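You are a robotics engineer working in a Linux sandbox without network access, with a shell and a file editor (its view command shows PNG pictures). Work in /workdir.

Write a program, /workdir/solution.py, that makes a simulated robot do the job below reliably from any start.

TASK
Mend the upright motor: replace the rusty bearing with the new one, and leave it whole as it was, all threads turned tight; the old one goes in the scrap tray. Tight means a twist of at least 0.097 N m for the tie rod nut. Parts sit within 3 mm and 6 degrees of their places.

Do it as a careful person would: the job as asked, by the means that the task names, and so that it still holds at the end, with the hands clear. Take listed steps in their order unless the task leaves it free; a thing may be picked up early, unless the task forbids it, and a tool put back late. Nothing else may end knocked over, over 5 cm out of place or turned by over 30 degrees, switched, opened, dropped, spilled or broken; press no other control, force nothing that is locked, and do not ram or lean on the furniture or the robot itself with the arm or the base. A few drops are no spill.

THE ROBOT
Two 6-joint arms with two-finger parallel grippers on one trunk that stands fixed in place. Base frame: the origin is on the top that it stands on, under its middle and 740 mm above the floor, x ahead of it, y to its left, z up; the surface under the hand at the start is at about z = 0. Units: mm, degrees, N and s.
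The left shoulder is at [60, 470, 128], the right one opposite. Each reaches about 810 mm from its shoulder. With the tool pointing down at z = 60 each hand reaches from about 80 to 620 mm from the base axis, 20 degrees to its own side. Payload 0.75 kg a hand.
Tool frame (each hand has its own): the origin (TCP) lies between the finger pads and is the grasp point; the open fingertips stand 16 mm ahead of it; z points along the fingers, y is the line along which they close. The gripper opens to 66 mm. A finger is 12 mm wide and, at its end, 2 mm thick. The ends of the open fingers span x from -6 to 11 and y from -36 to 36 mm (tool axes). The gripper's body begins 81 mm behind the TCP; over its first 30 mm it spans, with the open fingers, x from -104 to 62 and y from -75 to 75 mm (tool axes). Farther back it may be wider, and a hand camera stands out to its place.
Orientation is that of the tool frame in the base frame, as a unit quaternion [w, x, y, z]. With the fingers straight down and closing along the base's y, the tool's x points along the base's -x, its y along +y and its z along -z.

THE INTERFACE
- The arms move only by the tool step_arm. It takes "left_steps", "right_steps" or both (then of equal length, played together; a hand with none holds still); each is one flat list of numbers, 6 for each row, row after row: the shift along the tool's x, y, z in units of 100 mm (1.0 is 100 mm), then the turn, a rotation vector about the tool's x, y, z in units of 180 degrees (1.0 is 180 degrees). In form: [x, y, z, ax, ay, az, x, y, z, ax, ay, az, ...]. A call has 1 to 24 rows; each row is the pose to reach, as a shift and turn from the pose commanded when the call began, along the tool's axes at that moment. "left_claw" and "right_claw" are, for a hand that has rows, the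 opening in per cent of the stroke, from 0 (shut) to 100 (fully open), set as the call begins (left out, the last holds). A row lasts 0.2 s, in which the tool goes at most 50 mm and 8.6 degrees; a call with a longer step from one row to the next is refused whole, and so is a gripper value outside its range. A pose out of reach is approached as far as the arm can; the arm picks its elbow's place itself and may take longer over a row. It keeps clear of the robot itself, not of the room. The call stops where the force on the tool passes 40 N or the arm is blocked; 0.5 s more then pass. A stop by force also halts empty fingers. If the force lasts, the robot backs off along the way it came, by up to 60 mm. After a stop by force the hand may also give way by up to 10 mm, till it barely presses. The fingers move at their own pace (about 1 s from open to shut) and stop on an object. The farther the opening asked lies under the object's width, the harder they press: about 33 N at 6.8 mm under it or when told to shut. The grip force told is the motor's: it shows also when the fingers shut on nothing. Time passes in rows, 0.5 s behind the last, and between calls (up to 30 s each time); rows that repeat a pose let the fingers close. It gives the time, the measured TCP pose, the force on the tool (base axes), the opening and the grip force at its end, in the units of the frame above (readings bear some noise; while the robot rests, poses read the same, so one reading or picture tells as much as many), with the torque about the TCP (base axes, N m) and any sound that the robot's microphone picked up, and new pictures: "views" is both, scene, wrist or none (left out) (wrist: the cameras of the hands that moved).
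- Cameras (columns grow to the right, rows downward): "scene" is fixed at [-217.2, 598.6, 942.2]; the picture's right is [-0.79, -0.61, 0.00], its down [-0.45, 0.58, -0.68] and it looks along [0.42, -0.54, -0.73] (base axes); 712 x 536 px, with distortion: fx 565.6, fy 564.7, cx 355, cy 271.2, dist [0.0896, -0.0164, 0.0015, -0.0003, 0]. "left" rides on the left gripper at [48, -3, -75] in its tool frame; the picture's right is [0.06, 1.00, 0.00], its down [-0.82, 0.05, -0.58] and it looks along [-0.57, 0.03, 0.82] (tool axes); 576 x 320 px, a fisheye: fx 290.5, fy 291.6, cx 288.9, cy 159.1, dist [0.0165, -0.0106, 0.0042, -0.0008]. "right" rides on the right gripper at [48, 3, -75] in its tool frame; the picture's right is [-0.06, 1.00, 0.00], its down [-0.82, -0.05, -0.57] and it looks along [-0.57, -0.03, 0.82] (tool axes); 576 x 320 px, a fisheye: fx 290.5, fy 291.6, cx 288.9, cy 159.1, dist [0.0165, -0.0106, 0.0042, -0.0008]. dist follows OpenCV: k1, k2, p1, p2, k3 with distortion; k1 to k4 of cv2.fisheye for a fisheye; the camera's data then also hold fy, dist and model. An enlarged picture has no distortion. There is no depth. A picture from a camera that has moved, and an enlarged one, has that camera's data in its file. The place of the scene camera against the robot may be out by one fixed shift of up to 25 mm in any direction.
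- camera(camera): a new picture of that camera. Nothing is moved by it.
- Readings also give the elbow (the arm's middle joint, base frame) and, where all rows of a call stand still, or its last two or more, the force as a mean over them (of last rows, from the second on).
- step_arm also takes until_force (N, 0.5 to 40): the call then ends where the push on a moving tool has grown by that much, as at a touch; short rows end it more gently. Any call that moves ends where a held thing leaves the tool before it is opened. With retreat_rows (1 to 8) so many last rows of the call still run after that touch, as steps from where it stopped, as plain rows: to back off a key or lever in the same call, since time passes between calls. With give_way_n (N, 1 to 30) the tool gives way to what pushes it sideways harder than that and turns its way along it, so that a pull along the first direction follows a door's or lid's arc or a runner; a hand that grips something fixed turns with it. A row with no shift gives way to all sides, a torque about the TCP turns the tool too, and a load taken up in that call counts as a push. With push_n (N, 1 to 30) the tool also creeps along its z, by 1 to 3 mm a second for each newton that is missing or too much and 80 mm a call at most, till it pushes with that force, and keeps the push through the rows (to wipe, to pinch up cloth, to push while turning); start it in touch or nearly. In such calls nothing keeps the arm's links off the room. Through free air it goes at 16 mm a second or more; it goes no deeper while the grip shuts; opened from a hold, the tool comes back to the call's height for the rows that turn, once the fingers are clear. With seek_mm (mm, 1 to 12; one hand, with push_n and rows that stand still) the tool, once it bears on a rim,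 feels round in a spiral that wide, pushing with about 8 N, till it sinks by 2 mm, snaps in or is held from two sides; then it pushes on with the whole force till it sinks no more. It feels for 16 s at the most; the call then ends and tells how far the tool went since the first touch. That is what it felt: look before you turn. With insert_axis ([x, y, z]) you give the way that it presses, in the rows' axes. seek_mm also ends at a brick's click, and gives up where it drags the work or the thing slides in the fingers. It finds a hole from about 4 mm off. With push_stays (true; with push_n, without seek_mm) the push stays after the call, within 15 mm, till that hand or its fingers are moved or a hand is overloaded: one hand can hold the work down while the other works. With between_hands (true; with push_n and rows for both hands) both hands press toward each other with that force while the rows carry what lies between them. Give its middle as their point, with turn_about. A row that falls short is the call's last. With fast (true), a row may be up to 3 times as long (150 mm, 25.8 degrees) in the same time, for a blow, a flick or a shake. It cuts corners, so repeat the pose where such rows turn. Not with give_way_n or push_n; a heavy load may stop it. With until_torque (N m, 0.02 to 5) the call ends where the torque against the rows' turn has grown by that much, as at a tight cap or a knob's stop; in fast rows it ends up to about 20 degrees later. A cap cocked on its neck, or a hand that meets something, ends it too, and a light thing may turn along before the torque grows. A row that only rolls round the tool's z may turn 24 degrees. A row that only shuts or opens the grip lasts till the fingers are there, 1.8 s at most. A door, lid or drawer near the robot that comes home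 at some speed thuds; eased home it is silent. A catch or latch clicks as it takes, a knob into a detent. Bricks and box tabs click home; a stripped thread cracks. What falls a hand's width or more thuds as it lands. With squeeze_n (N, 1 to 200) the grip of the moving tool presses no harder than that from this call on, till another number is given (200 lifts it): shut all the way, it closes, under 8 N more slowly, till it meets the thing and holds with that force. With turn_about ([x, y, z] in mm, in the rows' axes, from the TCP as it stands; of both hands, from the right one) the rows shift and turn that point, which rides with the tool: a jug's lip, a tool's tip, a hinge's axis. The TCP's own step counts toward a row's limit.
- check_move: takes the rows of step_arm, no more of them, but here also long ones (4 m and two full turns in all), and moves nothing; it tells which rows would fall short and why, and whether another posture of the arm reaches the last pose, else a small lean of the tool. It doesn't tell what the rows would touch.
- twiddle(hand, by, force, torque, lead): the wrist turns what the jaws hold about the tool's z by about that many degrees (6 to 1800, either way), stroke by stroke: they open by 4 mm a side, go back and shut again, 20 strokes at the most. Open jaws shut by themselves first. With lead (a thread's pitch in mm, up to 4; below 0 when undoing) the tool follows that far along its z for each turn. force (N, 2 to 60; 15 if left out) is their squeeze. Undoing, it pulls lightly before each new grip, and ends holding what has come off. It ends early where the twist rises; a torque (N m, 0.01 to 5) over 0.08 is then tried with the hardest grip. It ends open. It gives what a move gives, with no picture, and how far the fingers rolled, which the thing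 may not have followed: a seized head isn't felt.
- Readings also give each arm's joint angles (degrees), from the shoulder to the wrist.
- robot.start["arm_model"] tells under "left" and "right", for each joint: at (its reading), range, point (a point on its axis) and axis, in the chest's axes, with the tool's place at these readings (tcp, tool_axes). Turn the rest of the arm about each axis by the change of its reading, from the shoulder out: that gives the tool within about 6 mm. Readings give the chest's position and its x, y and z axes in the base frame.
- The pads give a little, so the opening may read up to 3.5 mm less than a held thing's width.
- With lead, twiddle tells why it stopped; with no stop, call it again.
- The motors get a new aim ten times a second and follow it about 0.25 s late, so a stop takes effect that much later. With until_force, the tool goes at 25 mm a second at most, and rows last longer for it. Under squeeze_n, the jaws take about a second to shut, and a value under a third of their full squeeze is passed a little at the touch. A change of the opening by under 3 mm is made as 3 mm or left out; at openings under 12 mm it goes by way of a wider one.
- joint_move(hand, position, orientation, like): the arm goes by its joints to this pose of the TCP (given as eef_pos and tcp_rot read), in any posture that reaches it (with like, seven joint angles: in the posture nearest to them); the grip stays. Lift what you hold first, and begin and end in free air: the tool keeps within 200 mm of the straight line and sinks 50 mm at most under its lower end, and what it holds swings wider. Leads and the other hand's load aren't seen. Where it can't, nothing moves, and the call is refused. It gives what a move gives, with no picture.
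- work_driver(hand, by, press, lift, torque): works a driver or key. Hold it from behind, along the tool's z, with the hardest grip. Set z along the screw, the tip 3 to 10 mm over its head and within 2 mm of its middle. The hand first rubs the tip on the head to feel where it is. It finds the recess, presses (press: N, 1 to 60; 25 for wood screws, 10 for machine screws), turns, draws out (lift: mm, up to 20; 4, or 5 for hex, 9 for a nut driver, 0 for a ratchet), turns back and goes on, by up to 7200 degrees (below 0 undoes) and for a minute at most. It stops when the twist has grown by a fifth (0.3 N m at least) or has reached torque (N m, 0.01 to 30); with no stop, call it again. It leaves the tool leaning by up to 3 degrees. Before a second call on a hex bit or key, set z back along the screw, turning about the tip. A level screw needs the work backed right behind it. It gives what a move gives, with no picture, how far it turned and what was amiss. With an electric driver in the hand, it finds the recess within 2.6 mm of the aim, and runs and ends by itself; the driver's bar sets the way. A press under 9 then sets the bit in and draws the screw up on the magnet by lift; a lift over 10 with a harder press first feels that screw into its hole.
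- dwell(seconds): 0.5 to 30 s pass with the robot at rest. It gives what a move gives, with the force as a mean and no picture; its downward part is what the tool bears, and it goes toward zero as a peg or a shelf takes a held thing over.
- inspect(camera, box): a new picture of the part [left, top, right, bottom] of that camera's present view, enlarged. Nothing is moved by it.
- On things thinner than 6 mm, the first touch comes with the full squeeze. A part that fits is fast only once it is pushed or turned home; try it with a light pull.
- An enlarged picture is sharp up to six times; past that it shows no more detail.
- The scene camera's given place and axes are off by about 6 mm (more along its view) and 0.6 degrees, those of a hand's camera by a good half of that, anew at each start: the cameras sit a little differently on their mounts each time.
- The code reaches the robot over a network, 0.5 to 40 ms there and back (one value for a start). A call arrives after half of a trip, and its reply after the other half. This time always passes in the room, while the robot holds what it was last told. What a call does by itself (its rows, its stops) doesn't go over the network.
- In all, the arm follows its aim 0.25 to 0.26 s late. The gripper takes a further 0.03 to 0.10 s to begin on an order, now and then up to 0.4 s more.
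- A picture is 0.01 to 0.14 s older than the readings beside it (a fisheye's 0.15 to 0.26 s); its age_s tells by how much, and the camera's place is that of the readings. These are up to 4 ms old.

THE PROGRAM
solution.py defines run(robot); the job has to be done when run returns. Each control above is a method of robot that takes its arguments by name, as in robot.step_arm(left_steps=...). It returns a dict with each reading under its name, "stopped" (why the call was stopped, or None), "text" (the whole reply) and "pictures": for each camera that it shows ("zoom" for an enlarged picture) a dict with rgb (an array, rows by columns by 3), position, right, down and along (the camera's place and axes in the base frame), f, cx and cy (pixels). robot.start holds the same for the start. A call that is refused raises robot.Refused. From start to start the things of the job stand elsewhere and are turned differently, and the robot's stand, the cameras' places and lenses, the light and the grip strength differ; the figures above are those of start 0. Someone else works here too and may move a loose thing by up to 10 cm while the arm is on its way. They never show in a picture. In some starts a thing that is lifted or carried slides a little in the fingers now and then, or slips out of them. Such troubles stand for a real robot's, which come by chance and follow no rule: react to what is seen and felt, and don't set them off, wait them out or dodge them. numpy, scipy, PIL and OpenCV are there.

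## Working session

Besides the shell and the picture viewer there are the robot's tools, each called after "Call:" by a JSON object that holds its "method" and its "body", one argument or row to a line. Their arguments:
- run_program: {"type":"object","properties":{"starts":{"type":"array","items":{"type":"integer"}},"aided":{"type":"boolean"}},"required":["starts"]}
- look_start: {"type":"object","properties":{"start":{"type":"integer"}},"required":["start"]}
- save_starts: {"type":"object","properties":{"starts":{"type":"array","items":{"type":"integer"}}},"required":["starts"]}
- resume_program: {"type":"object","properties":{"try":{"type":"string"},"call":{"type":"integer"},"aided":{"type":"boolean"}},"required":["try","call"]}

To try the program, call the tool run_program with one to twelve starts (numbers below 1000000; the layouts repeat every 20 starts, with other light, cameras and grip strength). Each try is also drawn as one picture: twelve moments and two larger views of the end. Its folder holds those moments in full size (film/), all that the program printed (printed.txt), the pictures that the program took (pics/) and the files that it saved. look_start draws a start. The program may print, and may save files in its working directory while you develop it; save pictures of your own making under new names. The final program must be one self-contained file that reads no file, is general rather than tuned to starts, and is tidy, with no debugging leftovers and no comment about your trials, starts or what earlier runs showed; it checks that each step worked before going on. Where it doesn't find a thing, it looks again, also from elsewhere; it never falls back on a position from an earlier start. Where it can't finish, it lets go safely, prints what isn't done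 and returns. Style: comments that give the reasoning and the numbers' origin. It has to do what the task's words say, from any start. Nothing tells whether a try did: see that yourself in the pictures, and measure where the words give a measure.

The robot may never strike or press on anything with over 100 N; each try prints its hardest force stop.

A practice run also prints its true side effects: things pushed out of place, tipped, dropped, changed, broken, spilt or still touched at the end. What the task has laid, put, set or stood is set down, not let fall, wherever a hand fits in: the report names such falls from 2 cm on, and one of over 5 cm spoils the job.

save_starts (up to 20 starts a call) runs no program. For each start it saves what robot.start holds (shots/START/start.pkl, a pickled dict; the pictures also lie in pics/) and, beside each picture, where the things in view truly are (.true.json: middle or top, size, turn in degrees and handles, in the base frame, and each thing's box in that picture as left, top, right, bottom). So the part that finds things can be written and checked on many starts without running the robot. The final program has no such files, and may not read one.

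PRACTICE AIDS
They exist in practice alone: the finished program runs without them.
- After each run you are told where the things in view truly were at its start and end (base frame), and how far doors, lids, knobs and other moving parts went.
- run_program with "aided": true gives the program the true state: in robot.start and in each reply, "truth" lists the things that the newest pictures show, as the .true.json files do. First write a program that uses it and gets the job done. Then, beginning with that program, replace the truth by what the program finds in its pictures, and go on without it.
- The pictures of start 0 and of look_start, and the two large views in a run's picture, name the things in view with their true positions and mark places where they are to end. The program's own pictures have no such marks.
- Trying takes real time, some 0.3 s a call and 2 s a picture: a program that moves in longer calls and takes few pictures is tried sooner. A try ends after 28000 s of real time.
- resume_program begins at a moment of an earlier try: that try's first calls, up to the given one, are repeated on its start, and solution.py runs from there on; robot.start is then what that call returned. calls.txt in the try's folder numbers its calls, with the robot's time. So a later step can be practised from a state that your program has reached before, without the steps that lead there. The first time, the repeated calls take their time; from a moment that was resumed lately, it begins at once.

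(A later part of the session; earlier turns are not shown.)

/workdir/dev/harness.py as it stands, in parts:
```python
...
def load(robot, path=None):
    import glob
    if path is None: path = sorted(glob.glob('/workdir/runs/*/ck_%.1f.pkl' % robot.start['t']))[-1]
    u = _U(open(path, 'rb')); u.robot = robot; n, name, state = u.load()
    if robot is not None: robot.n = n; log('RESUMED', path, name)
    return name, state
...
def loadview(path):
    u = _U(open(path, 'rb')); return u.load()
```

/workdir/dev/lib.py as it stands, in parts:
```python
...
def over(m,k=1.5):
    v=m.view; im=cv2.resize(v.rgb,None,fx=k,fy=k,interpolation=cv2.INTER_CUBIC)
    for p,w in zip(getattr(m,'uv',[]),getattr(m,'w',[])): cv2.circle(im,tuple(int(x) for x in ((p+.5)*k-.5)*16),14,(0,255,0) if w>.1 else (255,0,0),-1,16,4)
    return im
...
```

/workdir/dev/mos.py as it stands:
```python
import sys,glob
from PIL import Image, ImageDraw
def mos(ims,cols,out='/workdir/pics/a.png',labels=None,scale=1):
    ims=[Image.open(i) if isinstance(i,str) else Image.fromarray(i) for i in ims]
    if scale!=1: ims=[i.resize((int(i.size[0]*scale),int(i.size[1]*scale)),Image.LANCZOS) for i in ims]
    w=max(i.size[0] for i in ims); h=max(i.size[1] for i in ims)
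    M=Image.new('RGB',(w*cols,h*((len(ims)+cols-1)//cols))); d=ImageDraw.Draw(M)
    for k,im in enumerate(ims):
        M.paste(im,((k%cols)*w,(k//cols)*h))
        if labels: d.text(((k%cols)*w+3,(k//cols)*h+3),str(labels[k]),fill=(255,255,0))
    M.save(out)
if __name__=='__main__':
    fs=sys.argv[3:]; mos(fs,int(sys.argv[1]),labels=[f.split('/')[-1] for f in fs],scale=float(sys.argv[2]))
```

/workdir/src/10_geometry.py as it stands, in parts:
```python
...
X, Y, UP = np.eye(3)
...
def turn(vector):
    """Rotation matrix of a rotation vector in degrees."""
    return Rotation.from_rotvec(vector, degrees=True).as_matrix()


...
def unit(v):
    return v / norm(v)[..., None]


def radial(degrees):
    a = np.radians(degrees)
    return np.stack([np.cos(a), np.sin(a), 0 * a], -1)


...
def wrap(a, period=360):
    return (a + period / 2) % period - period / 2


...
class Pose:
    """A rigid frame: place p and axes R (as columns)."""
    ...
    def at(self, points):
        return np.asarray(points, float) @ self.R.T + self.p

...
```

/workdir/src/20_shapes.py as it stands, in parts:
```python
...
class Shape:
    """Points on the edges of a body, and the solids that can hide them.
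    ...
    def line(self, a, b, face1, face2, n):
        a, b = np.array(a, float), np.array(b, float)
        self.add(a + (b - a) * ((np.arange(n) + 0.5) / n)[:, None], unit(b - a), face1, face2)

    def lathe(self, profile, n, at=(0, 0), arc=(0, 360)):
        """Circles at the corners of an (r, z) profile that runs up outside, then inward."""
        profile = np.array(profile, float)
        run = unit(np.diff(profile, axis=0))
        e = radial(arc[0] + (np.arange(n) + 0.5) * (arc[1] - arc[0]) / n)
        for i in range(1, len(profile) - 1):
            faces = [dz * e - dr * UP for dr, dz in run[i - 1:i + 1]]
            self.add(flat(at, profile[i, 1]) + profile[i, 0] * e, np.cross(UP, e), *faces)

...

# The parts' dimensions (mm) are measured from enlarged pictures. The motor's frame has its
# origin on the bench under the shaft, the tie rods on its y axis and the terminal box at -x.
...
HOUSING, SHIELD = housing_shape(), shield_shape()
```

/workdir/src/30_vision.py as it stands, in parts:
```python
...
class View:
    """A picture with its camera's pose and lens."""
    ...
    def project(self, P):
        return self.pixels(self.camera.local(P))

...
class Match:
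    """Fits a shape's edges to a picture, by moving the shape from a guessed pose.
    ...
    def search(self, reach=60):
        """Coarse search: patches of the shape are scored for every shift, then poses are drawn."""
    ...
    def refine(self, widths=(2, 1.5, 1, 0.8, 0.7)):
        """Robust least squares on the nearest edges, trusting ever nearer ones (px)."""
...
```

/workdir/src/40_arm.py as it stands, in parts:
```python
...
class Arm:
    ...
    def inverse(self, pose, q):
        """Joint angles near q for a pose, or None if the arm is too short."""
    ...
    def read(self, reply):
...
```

```bash
cd /workdir; cat runs/024_start0/log.txt | cut -c1-200; cat > /tmp/a.py <<'EOF'
exec(open('/workdir/dev/lib.py').read())
z,out=loadview('/workdir/runs/024_start0/hull.pkl'); M=Pose((200,100,0))
m=Match(z,Shape(HOUSING,SHIELD),M,z.camera.p,[.5]*3+[10]*3).search(90).refine(); print(m.score,m.moved,len(out))
T=M@m.pose.inverse(); ims=[]
for v,t in out:
    v.camera=T@v.camera; im=v.rgb.copy()
    for x in(-104,62):
        for y in(-75,75):
            for zz in(-81,-111): cv2.circle(im,tuple(int(k) for k in v.project(t.at((x,y,zz)))),3,(255,0,0),-1)
    for y in(-25,25): cv2.circle(im,tuple(int(k) for k in v.project(t.at((0,y,16)))),3,(0,255,0),-1)
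    ims.append(cv2.resize(im,None,fx=.6,fy=.6,interpolation=cv2.INTER_AREA))
mos(ims[::2],4)
EOF
python3 /tmp/a.py
```

```text
fix  0.48 578 [-1.05  1.57  0.15 -0.49  1.04  1.02] [ -1.7   70.23 233.44]
fix  0.51 310 [-0.25 -0.44  0.11  0.06  0.09  0.02] [  1.22  -0.72 212.64]
fix  0.53 302 [-0.59  0.11  0.21  0.1  -0.39 -0.07] [ -0.7    0.56 213.47]
fix  0.50 256 [ 0.1   0.27 -0.58 -0.17  0.12 -0.06] [ -0.79  -0.68 213.38]
0.5852936339064272 [ 0.2   0.22 -0.27  1.04  5.4  -2.55] 16
```

View /workdir/pics/a.png

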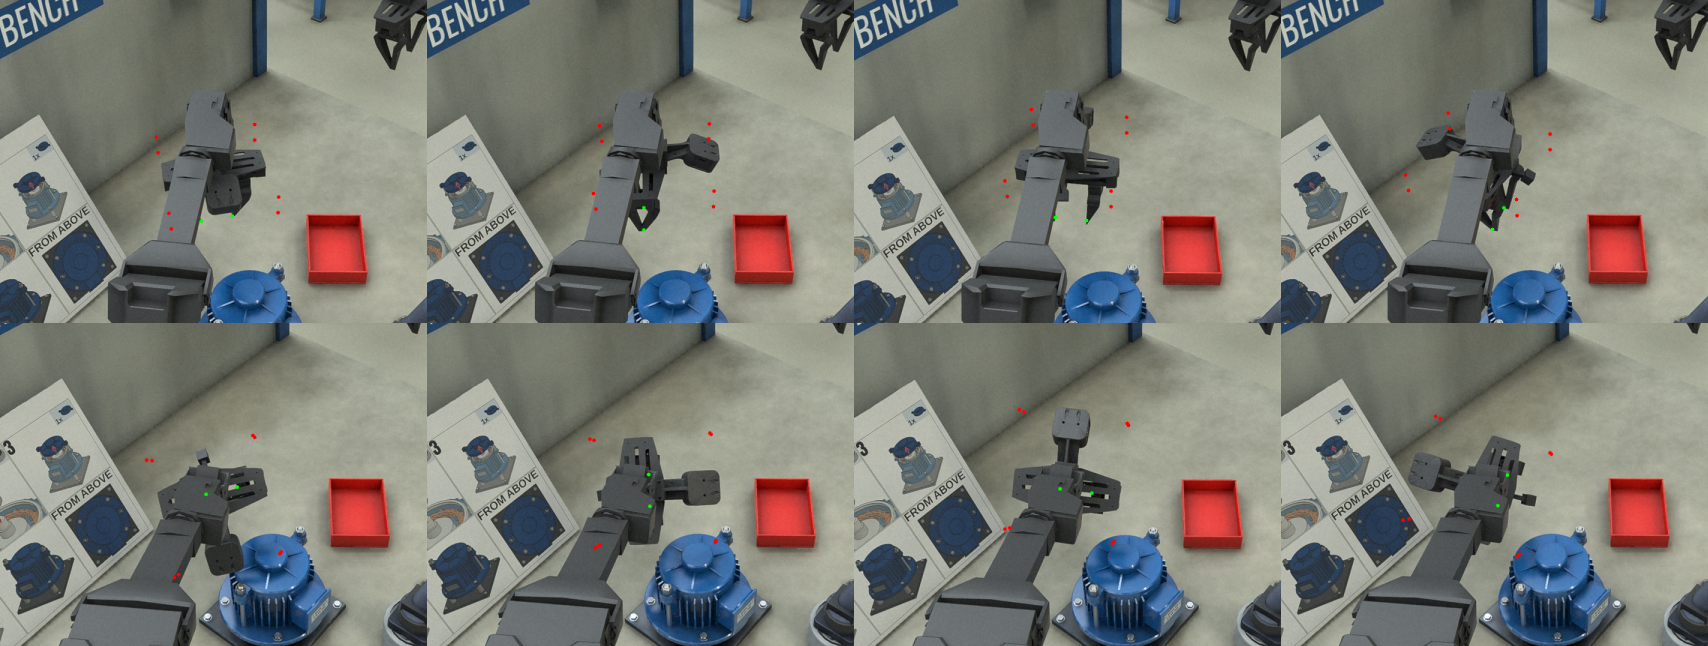

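```bash
cd /workdir; cat > /tmp/a.py <<'EOF'
exec(open('/workdir/dev/lib.py').read())
z,out=loadview('/workdir/runs/024_start0/hull.pkl'); M=Pose((200,100,0))
m=Match(z,Shape(HOUSING,SHIELD),M,z.camera.p,[.5]*3+[10]*3).search(90).refine()
T=M@m.pose.inverse()
xs,ys,zs=np.arange(-130,90,2.),np.arange(-100,100,2.),np.arange(-240,30,2.)
G=np.stack(np.meshgrid(xs,ys,zs,indexing='ij'),-1).reshape(-1,3); n=np.zeros(len(G)); ms=[]
for v,t in out:
    v.camera=T@v.camera; I=v.image; dark=((I.max(2)<128)&(np.abs(I[...,0]-I[...,2])<14)&(I[...,0]-I[...,2]<6)|(I.max(2)<60)).astype(np.uint8)
    dark=cv2.dilate(cv2.morphologyEx(dark,cv2.MORPH_CLOSE,np.ones((7,7))),np.ones((5,5))); ms.append(cv2.resize(cv2.merge([dark*255]*3),None,fx=.3,fy=.3))
    u=v.project(t.at(G)).round().astype(int); ok=((u>=0)&(u<v.size)).all(1); u=np.clip(u,0,v.size-1); n+=ok&(dark[u[:,1],u[:,0]]==0)
V=(n<=1).reshape(len(xs),len(ys),len(zs))
for k in range(len(zs)-1,0,-5):
    S=V[:,:,k]
    if S.any():
        def ext(m,c): return (c[m].min(),c[m].max()) if m.any() else None
        print(zs[k],'x',ext(S.any(1),xs),'y',ext(S.any(0),ys),'| x at |y|>35',ext(S[:,np.abs(ys)>35].any(1),xs),'y at x<-45',ext(S[xs<-45].any(0),ys),'y at x>35',ext(S[xs>35].any(0),ys))
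f=lambda a: cv2.resize(cv2.merge([np.clip(a*14+(a>0)*60,0,255).astype(np.uint8)]*3),None,fx=4,fy=4,interpolation=0)
mos([f(V.sum(1).T),f(V.sum(0).T),f(V.sum(2).T)],3)
EOF
python3 /tmp/a.py | sed 's/np.float64//g'
```

```text
18.0 x ((2.0), (6.0)) y ((-26.0), (26.0)) | x at |y|>35 None y at x<-45 None y at x>35 None
8.0 x ((-8.0), (14.0)) y ((-34.0), (34.0)) | x at |y|>35 None y at x<-45 None y at x>35 None
-2.0 x ((-14.0), (16.0)) y ((-40.0), (44.0)) | x at |y|>35 ((-8.0), (14.0)) y at x<-45 None y at x>35 None
-12.0 x ((-22.0), (20.0)) y ((-48.0), (52.0)) | x at |y|>35 ((-18.0), (20.0)) y at x<-45 None y at x>35 None
-22.0 x ((-28.0), (22.0)) y ((-52.0), (62.0)) | x at |y|>35 ((-22.0), (22.0)) y at x<-45 None y at x>35 None
-32.0 x ((-36.0), (26.0)) y ((-60.0), (72.0)) | x at |y|>35 ((-26.0), (26.0)) y at x<-45 None y at x>35 None
-42.0 x ((-38.0), (28.0)) y ((-66.0), (74.0)) | x at |y|>35 ((-28.0), (28.0)) y at x<-45 None y at x>35 None
-52.0 x ((-68.0), (30.0)) y ((-72.0), (74.0)) | x at |y|>35 ((-28.0), (28.0)) y at x<-45 ((16.0), (16.0)) y at x>35 None
-62.0 x ((-64.0), (52.0)) y ((-74.0), (76.0)) | x at |y|>35 ((-30.0), (28.0)) y at x<-45 ((-8.0), (10.0)) y at x>35 ((-12.0), (0.0))
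-72.0 x ((-58.0), (58.0)) y ((-76.0), (76.0)) | x at |y|>35 ((-30.0), (28.0)) y at x<-45 ((-8.0), (10.0)) y at x>35 ((-12.0), (4.0))
-82.0 x ((-92.0), (62.0)) y ((-76.0), (76.0)) | x at |y|>35 ((-32.0), (28.0)) y at x<-45 ((-10.0), (22.0)) y at x>35 ((-12.0), (6.0))
-92.0 x ((-104.0), (60.0)) y ((-76.0), (76.0)) | x at |y|>35 ((-32.0), (28.0)) y at x<-45 ((-16.0), (20.0)) y at x>35 ((-12.0), (6.0))
-102.0 x ((-112.0), (56.0)) y ((-76.0), (74.0)) | x at |y|>35 ((-32.0), (28.0)) y at x<-45 ((-24.0), (26.0)) y at x>35 ((-6.0), (4.0))
-112.0 x ((-114.0), (40.0)) y ((-74.0), (70.0)) | x at |y|>35 ((-32.0), (28.0)) y at x<-45 ((-24.0), (26.0)) y at x>35 ((-4.0), (0.0))
-122.0 x ((-114.0), (40.0)) y ((-62.0), (58.0)) | x at |y|>35 ((-32.0), (26.0)) y at x<-45 ((-24.0), (26.0)) y at x>35 ((-12.0), (0.0))
-132.0 x ((-112.0), (42.0)) y ((-54.0), (48.0)) | x at |y|>35 ((-30.0), (26.0)) y at x<-45 ((-24.0), (24.0)) y at x>35 ((-12.0), (10.0))
-142.0 x ((-104.0), (38.0)) y ((-46.0), (42.0)) | x at |y|>35 ((-24.0), (22.0)) y at x<-45 ((-22.0), (14.0)) y at x>35 ((-16.0), (10.0))
-152.0 x ((-104.0), (38.0)) y ((-44.0), (52.0)) | x at |y|>35 ((-24.0), (16.0)) y at x<-45 ((-20.0), (2.0)) y at x>35 ((-14.0), (10.0))
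-162.0 x ((-78.0), (36.0)) y ((-38.0), (52.0)) | x at |y|>35 ((-22.0), (14.0)) y at x<-45 ((-16.0), (-10.0)) y at x>35 ((-2.0), (10.0))
-172.0 x ((-38.0), (38.0)) y ((-42.0), (50.0)) | x at |y|>35 ((-20.0), (14.0)) y at x<-45 None y at x>35 ((0.0), (8.0))
-182.0 x ((-40.0), (34.0)) y ((-42.0), (50.0)) | x at |y|>35 ((-16.0), (14.0)) y at x<-45 None y at x>35 None
-192.0 x ((-40.0), (34.0)) y ((-44.0), (46.0)) | x at |y|>35 ((-14.0), (16.0)) y at x<-45 None y at x>35 None
-202.0 x ((-36.0), (32.0)) y ((-44.0), (52.0)) | x at |y|>35 ((-2.0), (18.0)) y at x<-45 None y at x>35 None
-212.0 x ((-30.0), (32.0)) y ((-36.0), (34.0)) | x at |y|>35 ((-8.0), (-8.0)) y at x<-45 None y at x>35 None
-222.0 x ((-36.0), (28.0)) y ((-34.0), (38.0)) | x at |y|>35 ((2.0), (4.0)) y at x<-45 None y at x>35 None
-232.0 x ((-22.0), (22.0)) y ((-36.0), (28.0)) | x at |y|>35 ((0.0), (6.0)) y at x<-45 None y at x>35 None
```

View /workdir/pics/a.png

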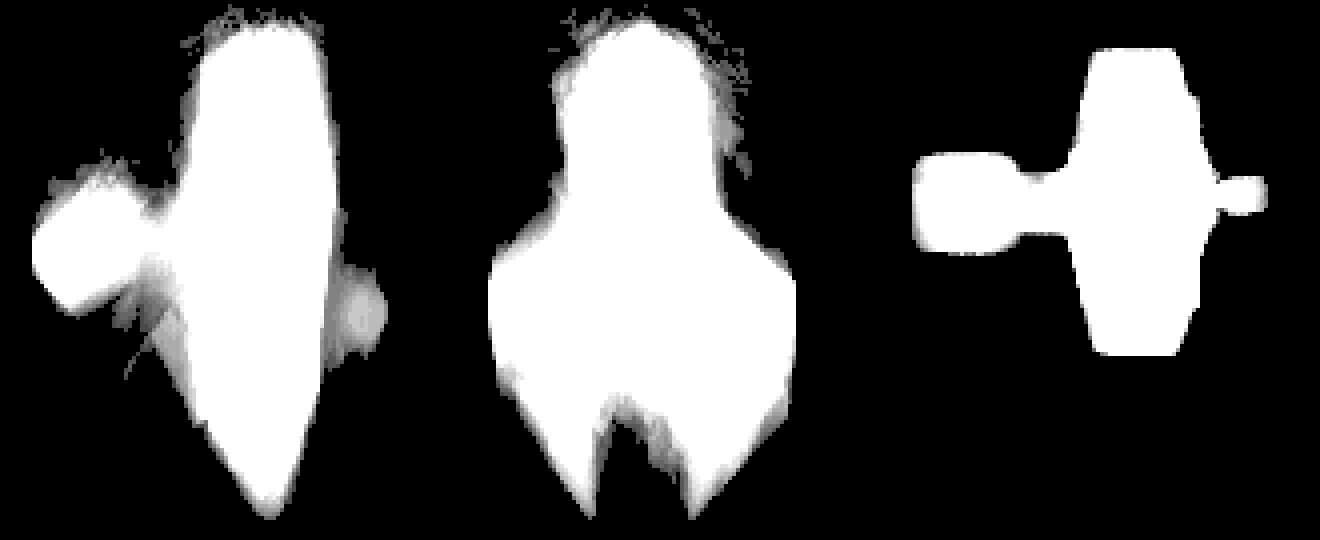

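```bash
cd /workdir; cat > /tmp/a.py <<'EOF'
exec(open('/workdir/dev/lib.py').read())
ims=[]
for s in (1,2,5,7,11,17):
    st=pickle.load(open(f'/workdir/shots/{s}/start.pkl','rb')); v=View(st['pictures']['scene']); im=v.rgb.copy()
    def pl(P,c): cv2.polylines(im,[(v.project(np.array(P,float))*16).astype(np.int32)],False,c,1,16,4)
    c=radial(np.arange(0,361,10.))
    pl(50*c,(255,0,0)); pl(50*c+40*UP,(255,0,0)); pl([(0,0,0),(0,0,600)],(255,255,0)); pl([(-100,0,0),(-100,0,600)],(0,255,0))
    for z in (100,200,300,400,500): pl([(0,0,z),(-100,0,z)],(255,255,0))
    for x in (-50,600): pl([(x,y,0) for y in range(-600,601,50)],(0,255,255))
    for y in (-600,600): pl([(x,y,0) for x in range(-50,601,50)],(0,255,255))
    ims.append(cv2.resize(im,(640,480)))
mos(ims,3)
EOF
python3 /tmp/a.py
```

```text
(no output)
```

View /workdir/pics/a.png

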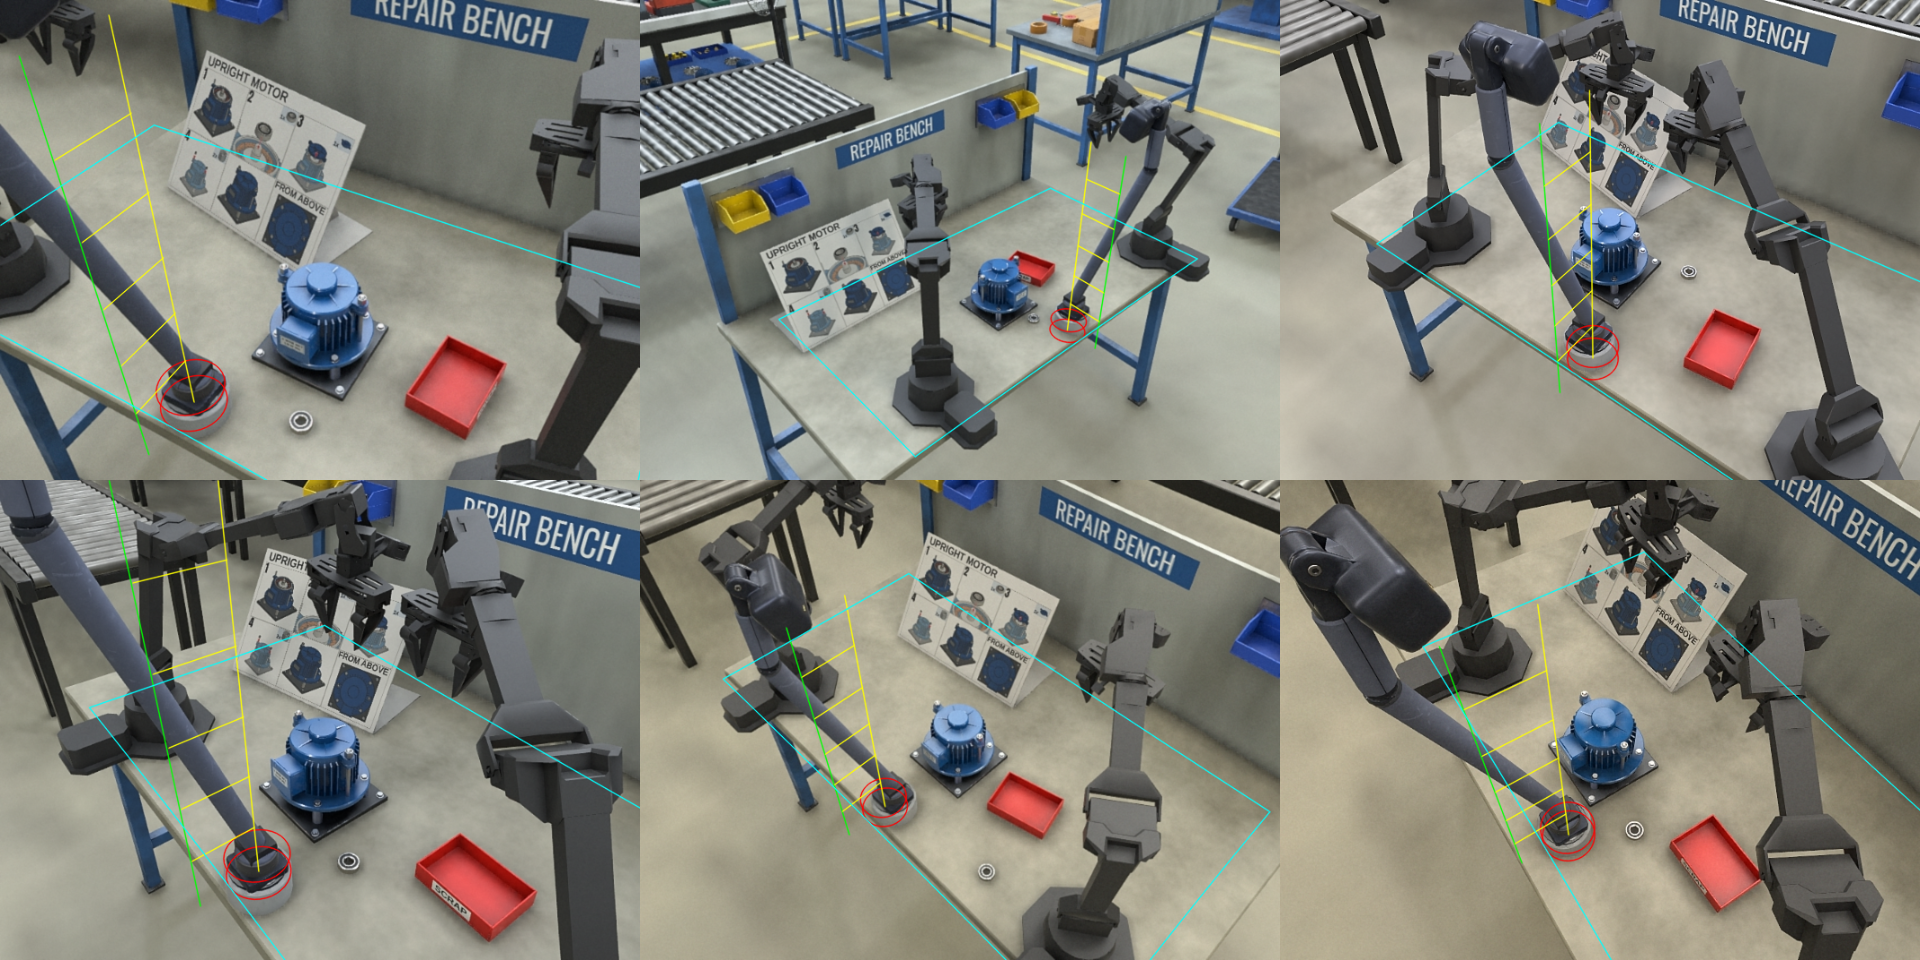

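```bash
cd /workdir; python3 - <<'EOF'
p='src/20_shapes.py'; s=open(p).read()
a=s.index("# The parts' dimensions")
s=s[:a]+'''# All dimensions (mm) are measured from enlarged pictures. A part's frame has its origin under
# its middle. The motor's has the tie rods on its y axis and the terminal box at -x.
RODS, ROD_TOP = (68.0, -68.0), 150.0
SHAFT_TOP, BEARING_SEAT = 148.0, 135.0
SHIELD_SEAT, NUT_SEAT = 125.0, 136.0
PITCH = 1.25  # the nuts are M8
THREAD_START = NUT_SEAT + 6 * PITCH  # a nut is free after six turns, and rests here
TRAY_HALF, TRAY_FLOOR, TRAY_RIM = np.array([70.0, 50.0]), 4.0, 32.0
TIP = 16.0  # the fingertips stand this far ahead of the TCP


def housing_shape():
    s = Shape()
    for e in radial(np.arange(0, 360, 90.0)):
        t = np.cross(UP, e)
        for half, z, *faces in ((82.7, 9.6, UP, e + UP), (84, 8.3, e, e + UP), (84, 0, e, e)):
            s.line(half * e - 80 * t + z * UP, half * e + 80 * t + z * UP, *faces, 30)
        for half, z in ((73.1, 15.0), (52.1, 54.2)):  # bolts of the plate and of the flange
            at = ((e + t) * half)[:2]
            s.lathe([(4.8, z - 1), (4.8, z), (0, z)], 14, at)
            s.lathe([(6.6, z - 6), (6.6, z - 4.8), (0, z - 4.8)], 14, at)
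            s.cylinders.append((*at, 4.8, z - 6, z - 0.5))
    s.lathe([(83, 40.1), (84, 40.1), (84, 47.2), (82.5, 48.7), (0, 48.7)], 140)
    s.cylinders += [(0, 0, 83.5, 40, 47.2), (0, 0, 55.7, 48, 122.3)]
    for yaw in range(5, 360, 10):  # cooling fins, left out at the rods and at the box
        if abs(yaw % 180 - 90) < 10 or abs(yaw - 180) < 20:
            continue
        e = radial(float(yaw))
        t = np.cross(UP, e)
        s.boxes.append((yaw, (50, -1.2, 58), (63.1, 1.2, 118.8)))
        for side in (-1.2 * t, 1.2 * t):
            corner = 63.1 * e + side + 118.8 * UP
            s.line(63.1 * e + side + 58 * UP, corner, e, unit(side), 7)
            s.line(57 * e + side + 121.6 * UP, corner, UP + e / 2, unit(side), 3)
    s.boxes.append((0, (-89, -25, 60), (-40, 25, 109)))
    for y in RODS:
        s.sides.append((0, y, 4, 54, 110, 10))
        s.lathe([(4, 147), (2.67, ROD_TOP), (0, ROD_TOP)], 12, (0, y))
        s.cylinders.append((0, y, 3.8, 50, 147))
        s.boxes.append((0, (-8.5, y - 9, 115), (8.5, y + 9, 124.7)))
    return s


def inside_shape():
    """What shows when the shield is off: the housing's rim, the rotor and the shaft."""
    s = Shape()
    s.lathe([(55.9, 120), (55.9, 124.8), (52, 124.8)], 100)
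    s.lathe([(52, 125), (52, 127.4), (50.8, 129), (47, 128.8), (47, 120)], 100)
    s.lathe([(26.9, 110), (26.9, 122.6), (0, 122.6)], 70)
    s.lathe([(10.1, 123), (10.1, BEARING_SEAT), (0, BEARING_SEAT)], 24)
    s.lathe([(7.5, 140), (7.5, 146.4), (6.05, SHAFT_TOP), (0, SHAFT_TOP)], 24)
    s.cylinders += [(0, 0, 9.8, 120, 134.6), (0, 0, 7.2, 120, 146.2)]
    s.sides += [(0, y, 4, 127, 146, 8) for y in RODS]
    return s


def shield_shape(foot=0.0):
    s = Shape()
    s.lathe([(56, 0), (56, 8.8), (54, 10.9), (0, 10.9)], 140, foot=foot)
    s.lathe([(23.5, 15), (23.5, 25.8), (21.5, 28), (0, 28)], 60, foot=foot)  # the hub
    s.cylinders += [(0, 0, r, foot, foot + z)
                    for r, z in ((55.7, 8.8), (53.7, 10.6), (23.2, 25.8), (21.2, 27.7))]
    s.sides += [(0, 0, 23.5, foot + 16, foot + 24, 4), (0, 0, 56, foot + 1, foot + 8, 3)]
    for e in radial(np.arange(0, 360, 60.0)):  # ribs
        for side in (-1.3 * np.cross(UP, e), 1.3 * np.cross(UP, e)):
            s.line(24 * e + side + (foot + 14.6) * UP, 49.7 * e + side + (foot + 11.4) * UP,
                   UP, unit(side), 10)
    for y in RODS:  # lugs
        out = np.sign(y) * 90
        s.lathe([(9.9, 0), (9.9, 10.5), (0, 10.5)], 24, (0, y), foot, (out - 110, out + 110))
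        s.cylinders.append((0, y, 9.5, foot, foot + 10))
        s.boxes.append((out, (54, -7, foot), (68, 7, foot + 10.5)))
    return s


def bearing_shape(foot=0.0):
    s = Shape()
    s.lathe([(16, 0), (17.5, 0.9), (17.5, 10.1), (16, 11)], 60, foot=foot)
    s.lathe([(16, 11), (14.8, 10.9), (10.4, 10.9), (8.4, 11), (7.5, 10)], 48, foot=foot)
    s.sides.append((0, 0, 17.5, foot + 2, foot + 9, 3))
    s.cylinders.append((0, 0, 17.2, foot + 0.5, foot + 10))
    return s


def nut_shape():
    """A hexagon nut with corners on its x axis and a chamfered top."""
    s = Shape()
    s.lathe([(7, 10), (6.35, 10.9), (4.95, 10.9), (4.2, 10.1)], 30)
    for yaw in range(0, 360, 60):
        a, face, b = radial(yaw + np.array([0.0, 30, 60]))
        s.line(7.5 * a, 7.5 * b, face, face, 8)
        s.line(7.5 * a + UP, 7.5 * a + 9 * UP, face, radial(yaw - 30.0), 6)
    s.cylinders.append((0, 0, 6.3, 0, 10))
    return s


def tray_shape():
    s = Shape()
    for yaw in range(0, 360, 90):
        e, t = radial(yaw + np.array([0.0, 90]))
        out, half = TRAY_HALF if yaw % 180 == 0 else TRAY_HALF[::-1]
        for inset, z, *faces in ((0, 0, e, e), (0, TRAY_RIM, e, UP), (3, TRAY_RIM, UP, UP)):
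            middle = (out - inset) * e + z * UP
            s.line(middle - (half - 4) * t, middle + (half - 4) * t, *faces, 30)
        s.line(out * e + half * t, out * e + half * t + TRAY_RIM * UP, e, t, 8)
    return s


def finger_shape(width):
    """Outline of the two fingertips as the hand camera sees it, in the tool's frame."""
    s = Shape()
    for side in (-1, 1):
        def corner(x, y, z):
            return x, side * (width / 2 - 0.09 + y), z
        far, near, outer = corner(-1.58, 0, TIP), corner(8.45, 0, TIP), corner(8.45, 1.59, TIP)
        for a, b, n in ((far, near, 14), (near, outer, 2), (far, corner(-13.09, 3.22, -16), 24),
                        (outer, corner(14.62, 16.27, -16), 24)):
            s.line(a, b, -UP, -UP, n)
    return s
'''
s=s.replace("def lathe(self, profile, n, at=(0, 0), arc=(0, 360)):","def lathe(self, profile, n, at=(0, 0), foot=0.0, arc=(0, 360)):").replace("profile = np.array(profile, float)\n","profile = np.array(profile, float) + (0, foot)\n")
open(p,'w').write(s)
EOF
cat > /tmp/a.py <<'EOF'
exec(open('/workdir/dev/lib.py').read())
import glob
ims=[]; N=nut_shape()
def L(run,i): return loadview(glob.glob(f'/workdir/runs/{run}/{i:02d}_*.view')[0])
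for run,i,P,yaw in (('013_start0',8,(222,270,0),30),('013_start0',7,None,30),('011_start0',1,(200,168,136),-90),('011_start0',2,(200,168,136),-90),('012_start0',1,(200,168,137),-151),('012_start0',6,(200,168,142.2),-90),('013_start0',1,(200,168,143.5),149),('011_start0',4,(200,168,136.6),82)):
    v,t,_,w=L(run,i)
    if P is None: P=t.at((0,0,19))
    best=[]
    m0=Match(v,N,Pose(P,turn(yaw*UP)),P,[.5,.5,1,2,2,2]).search().refine()
    for y in range(0,60,10):
        m=Match(v,N,Pose(m0.pose.p,turn(y*UP)),m0.pose.p+11*UP,[1,1,5,.5,.5,1]).refine((5,4,3,2,1.5,1)); best.append((m.score,m))
    m=max(best,key=lambda b:b[0])[1]; print(np.array([b[0] for b in best]),'yaw err %.1f'%wrap(m.pose.yaw-yaw,60),m.pose.p-P,round(m.pose.tilt,1)); ims.append(over(m,1.6)[:560,200:700])
mos(ims,4)
EOF
python3 /tmp/a.py
```

```text
[0.43 0.58 0.58 0.58 0.58 0.58] yaw err -0.5 [-0.64  0.38 -0.45] 0.7
[0.46 0.61 0.61 0.61 0.61 0.61] yaw err -0.0 [ 0.08  1.04 -1.32] 0.9
[0.38 0.55 0.55 0.55 0.55 0.55] yaw err -0.5 [ 0.28 -0.52 -0.32] 0.9
[0.37 0.53 0.52 0.52 0.52 0.52] yaw err -0.7 [ 0.32 -0.5  -0.26] 0.9
[0.41 0.54 0.55 0.55 0.54 0.54] yaw err -0.6 [ 0.01  0.71 -0.66] 0.6
[0.39 0.53 0.53 0.54 0.54 0.53] yaw err 0.2 [0.19 0.31 0.02] 0.5
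[0.41 0.55 0.55 0.55 0.55 0.56] yaw err 0.3 [-0.58  0.22 -0.44] 0.8
[0.44 0.58 0.58 0.58 0.58 0.47] yaw err -0.3 [ 0.83 -0.21 -0.32] 0.6
```

View /workdir/pics/a.png

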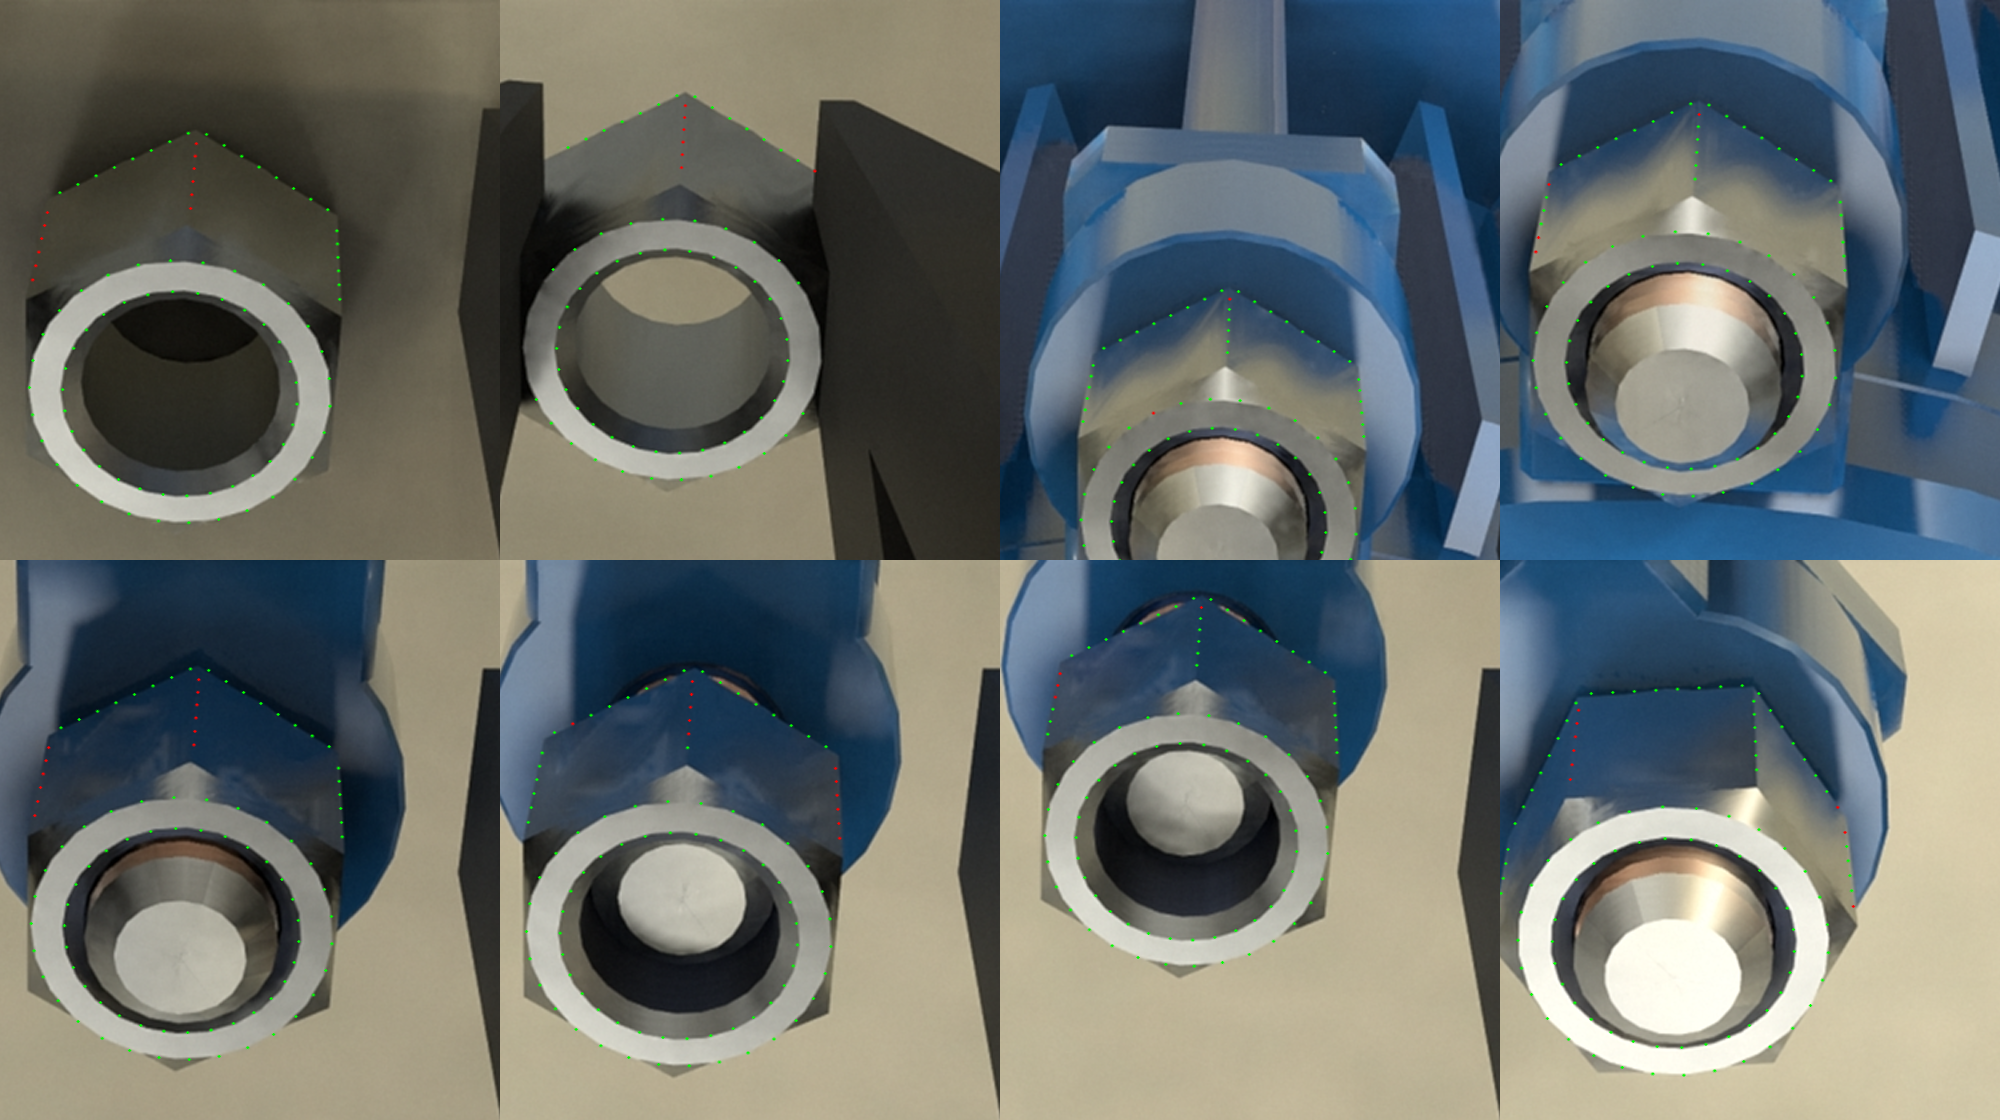

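```bash
cd /workdir; ls; ls src dev; wc -l src/* dev/*.py; cat dev/build.sh
```

```text
__pycache__
dev
pics
runs
shots
solution.py
src
start0
dev:
__pycache__
ba.py
ba0.pkl
base.py
build.sh
common.py
d1.pkl
fing.py
fing2.py
fit.py
harness.py
ident.py
lib.py
mos.py
plot.py
res8.pkl
t1.py
t10.py
t2.py
t3.py
t4.py
t5.py
t6.py
t7.py
t8.py
t9.py
tri.py
trk.py
vis.py

src:
10_geometry.py
20_shapes.py
30_vision.py
40_arm.py
   94 src/10_geometry.py
  187 src/20_shapes.py
  157 src/30_vision.py
  216 src/40_arm.py
   26 dev/ba.py
   66 dev/base.py
   17 dev/common.py
   28 dev/fing.py
   48 dev/fing2.py
   33 dev/fit.py
   60 dev/harness.py
   15 dev/ident.py
   21 dev/lib.py
   13 dev/mos.py
   20 dev/plot.py
   23 dev/t1.py
   17 dev/t10.py
   26 dev/t2.py
   28 dev/t3.py
   26 dev/t4.py
   23 dev/t5.py
   15 dev/t6.py
   19 dev/t7.py
   17 dev/t8.py
   12 dev/t9.py
   14 dev/tri.py
   61 dev/trk.py
  108 dev/vis.py
 1390 total
#!/bin/bash
# usage: build.sh [extra files]: concatenates the sources into solution.py
cd /workdir; cat $(ls src/[0-9]*.py) "$@" > solution.py; python3 -m py_compile solution.py
```

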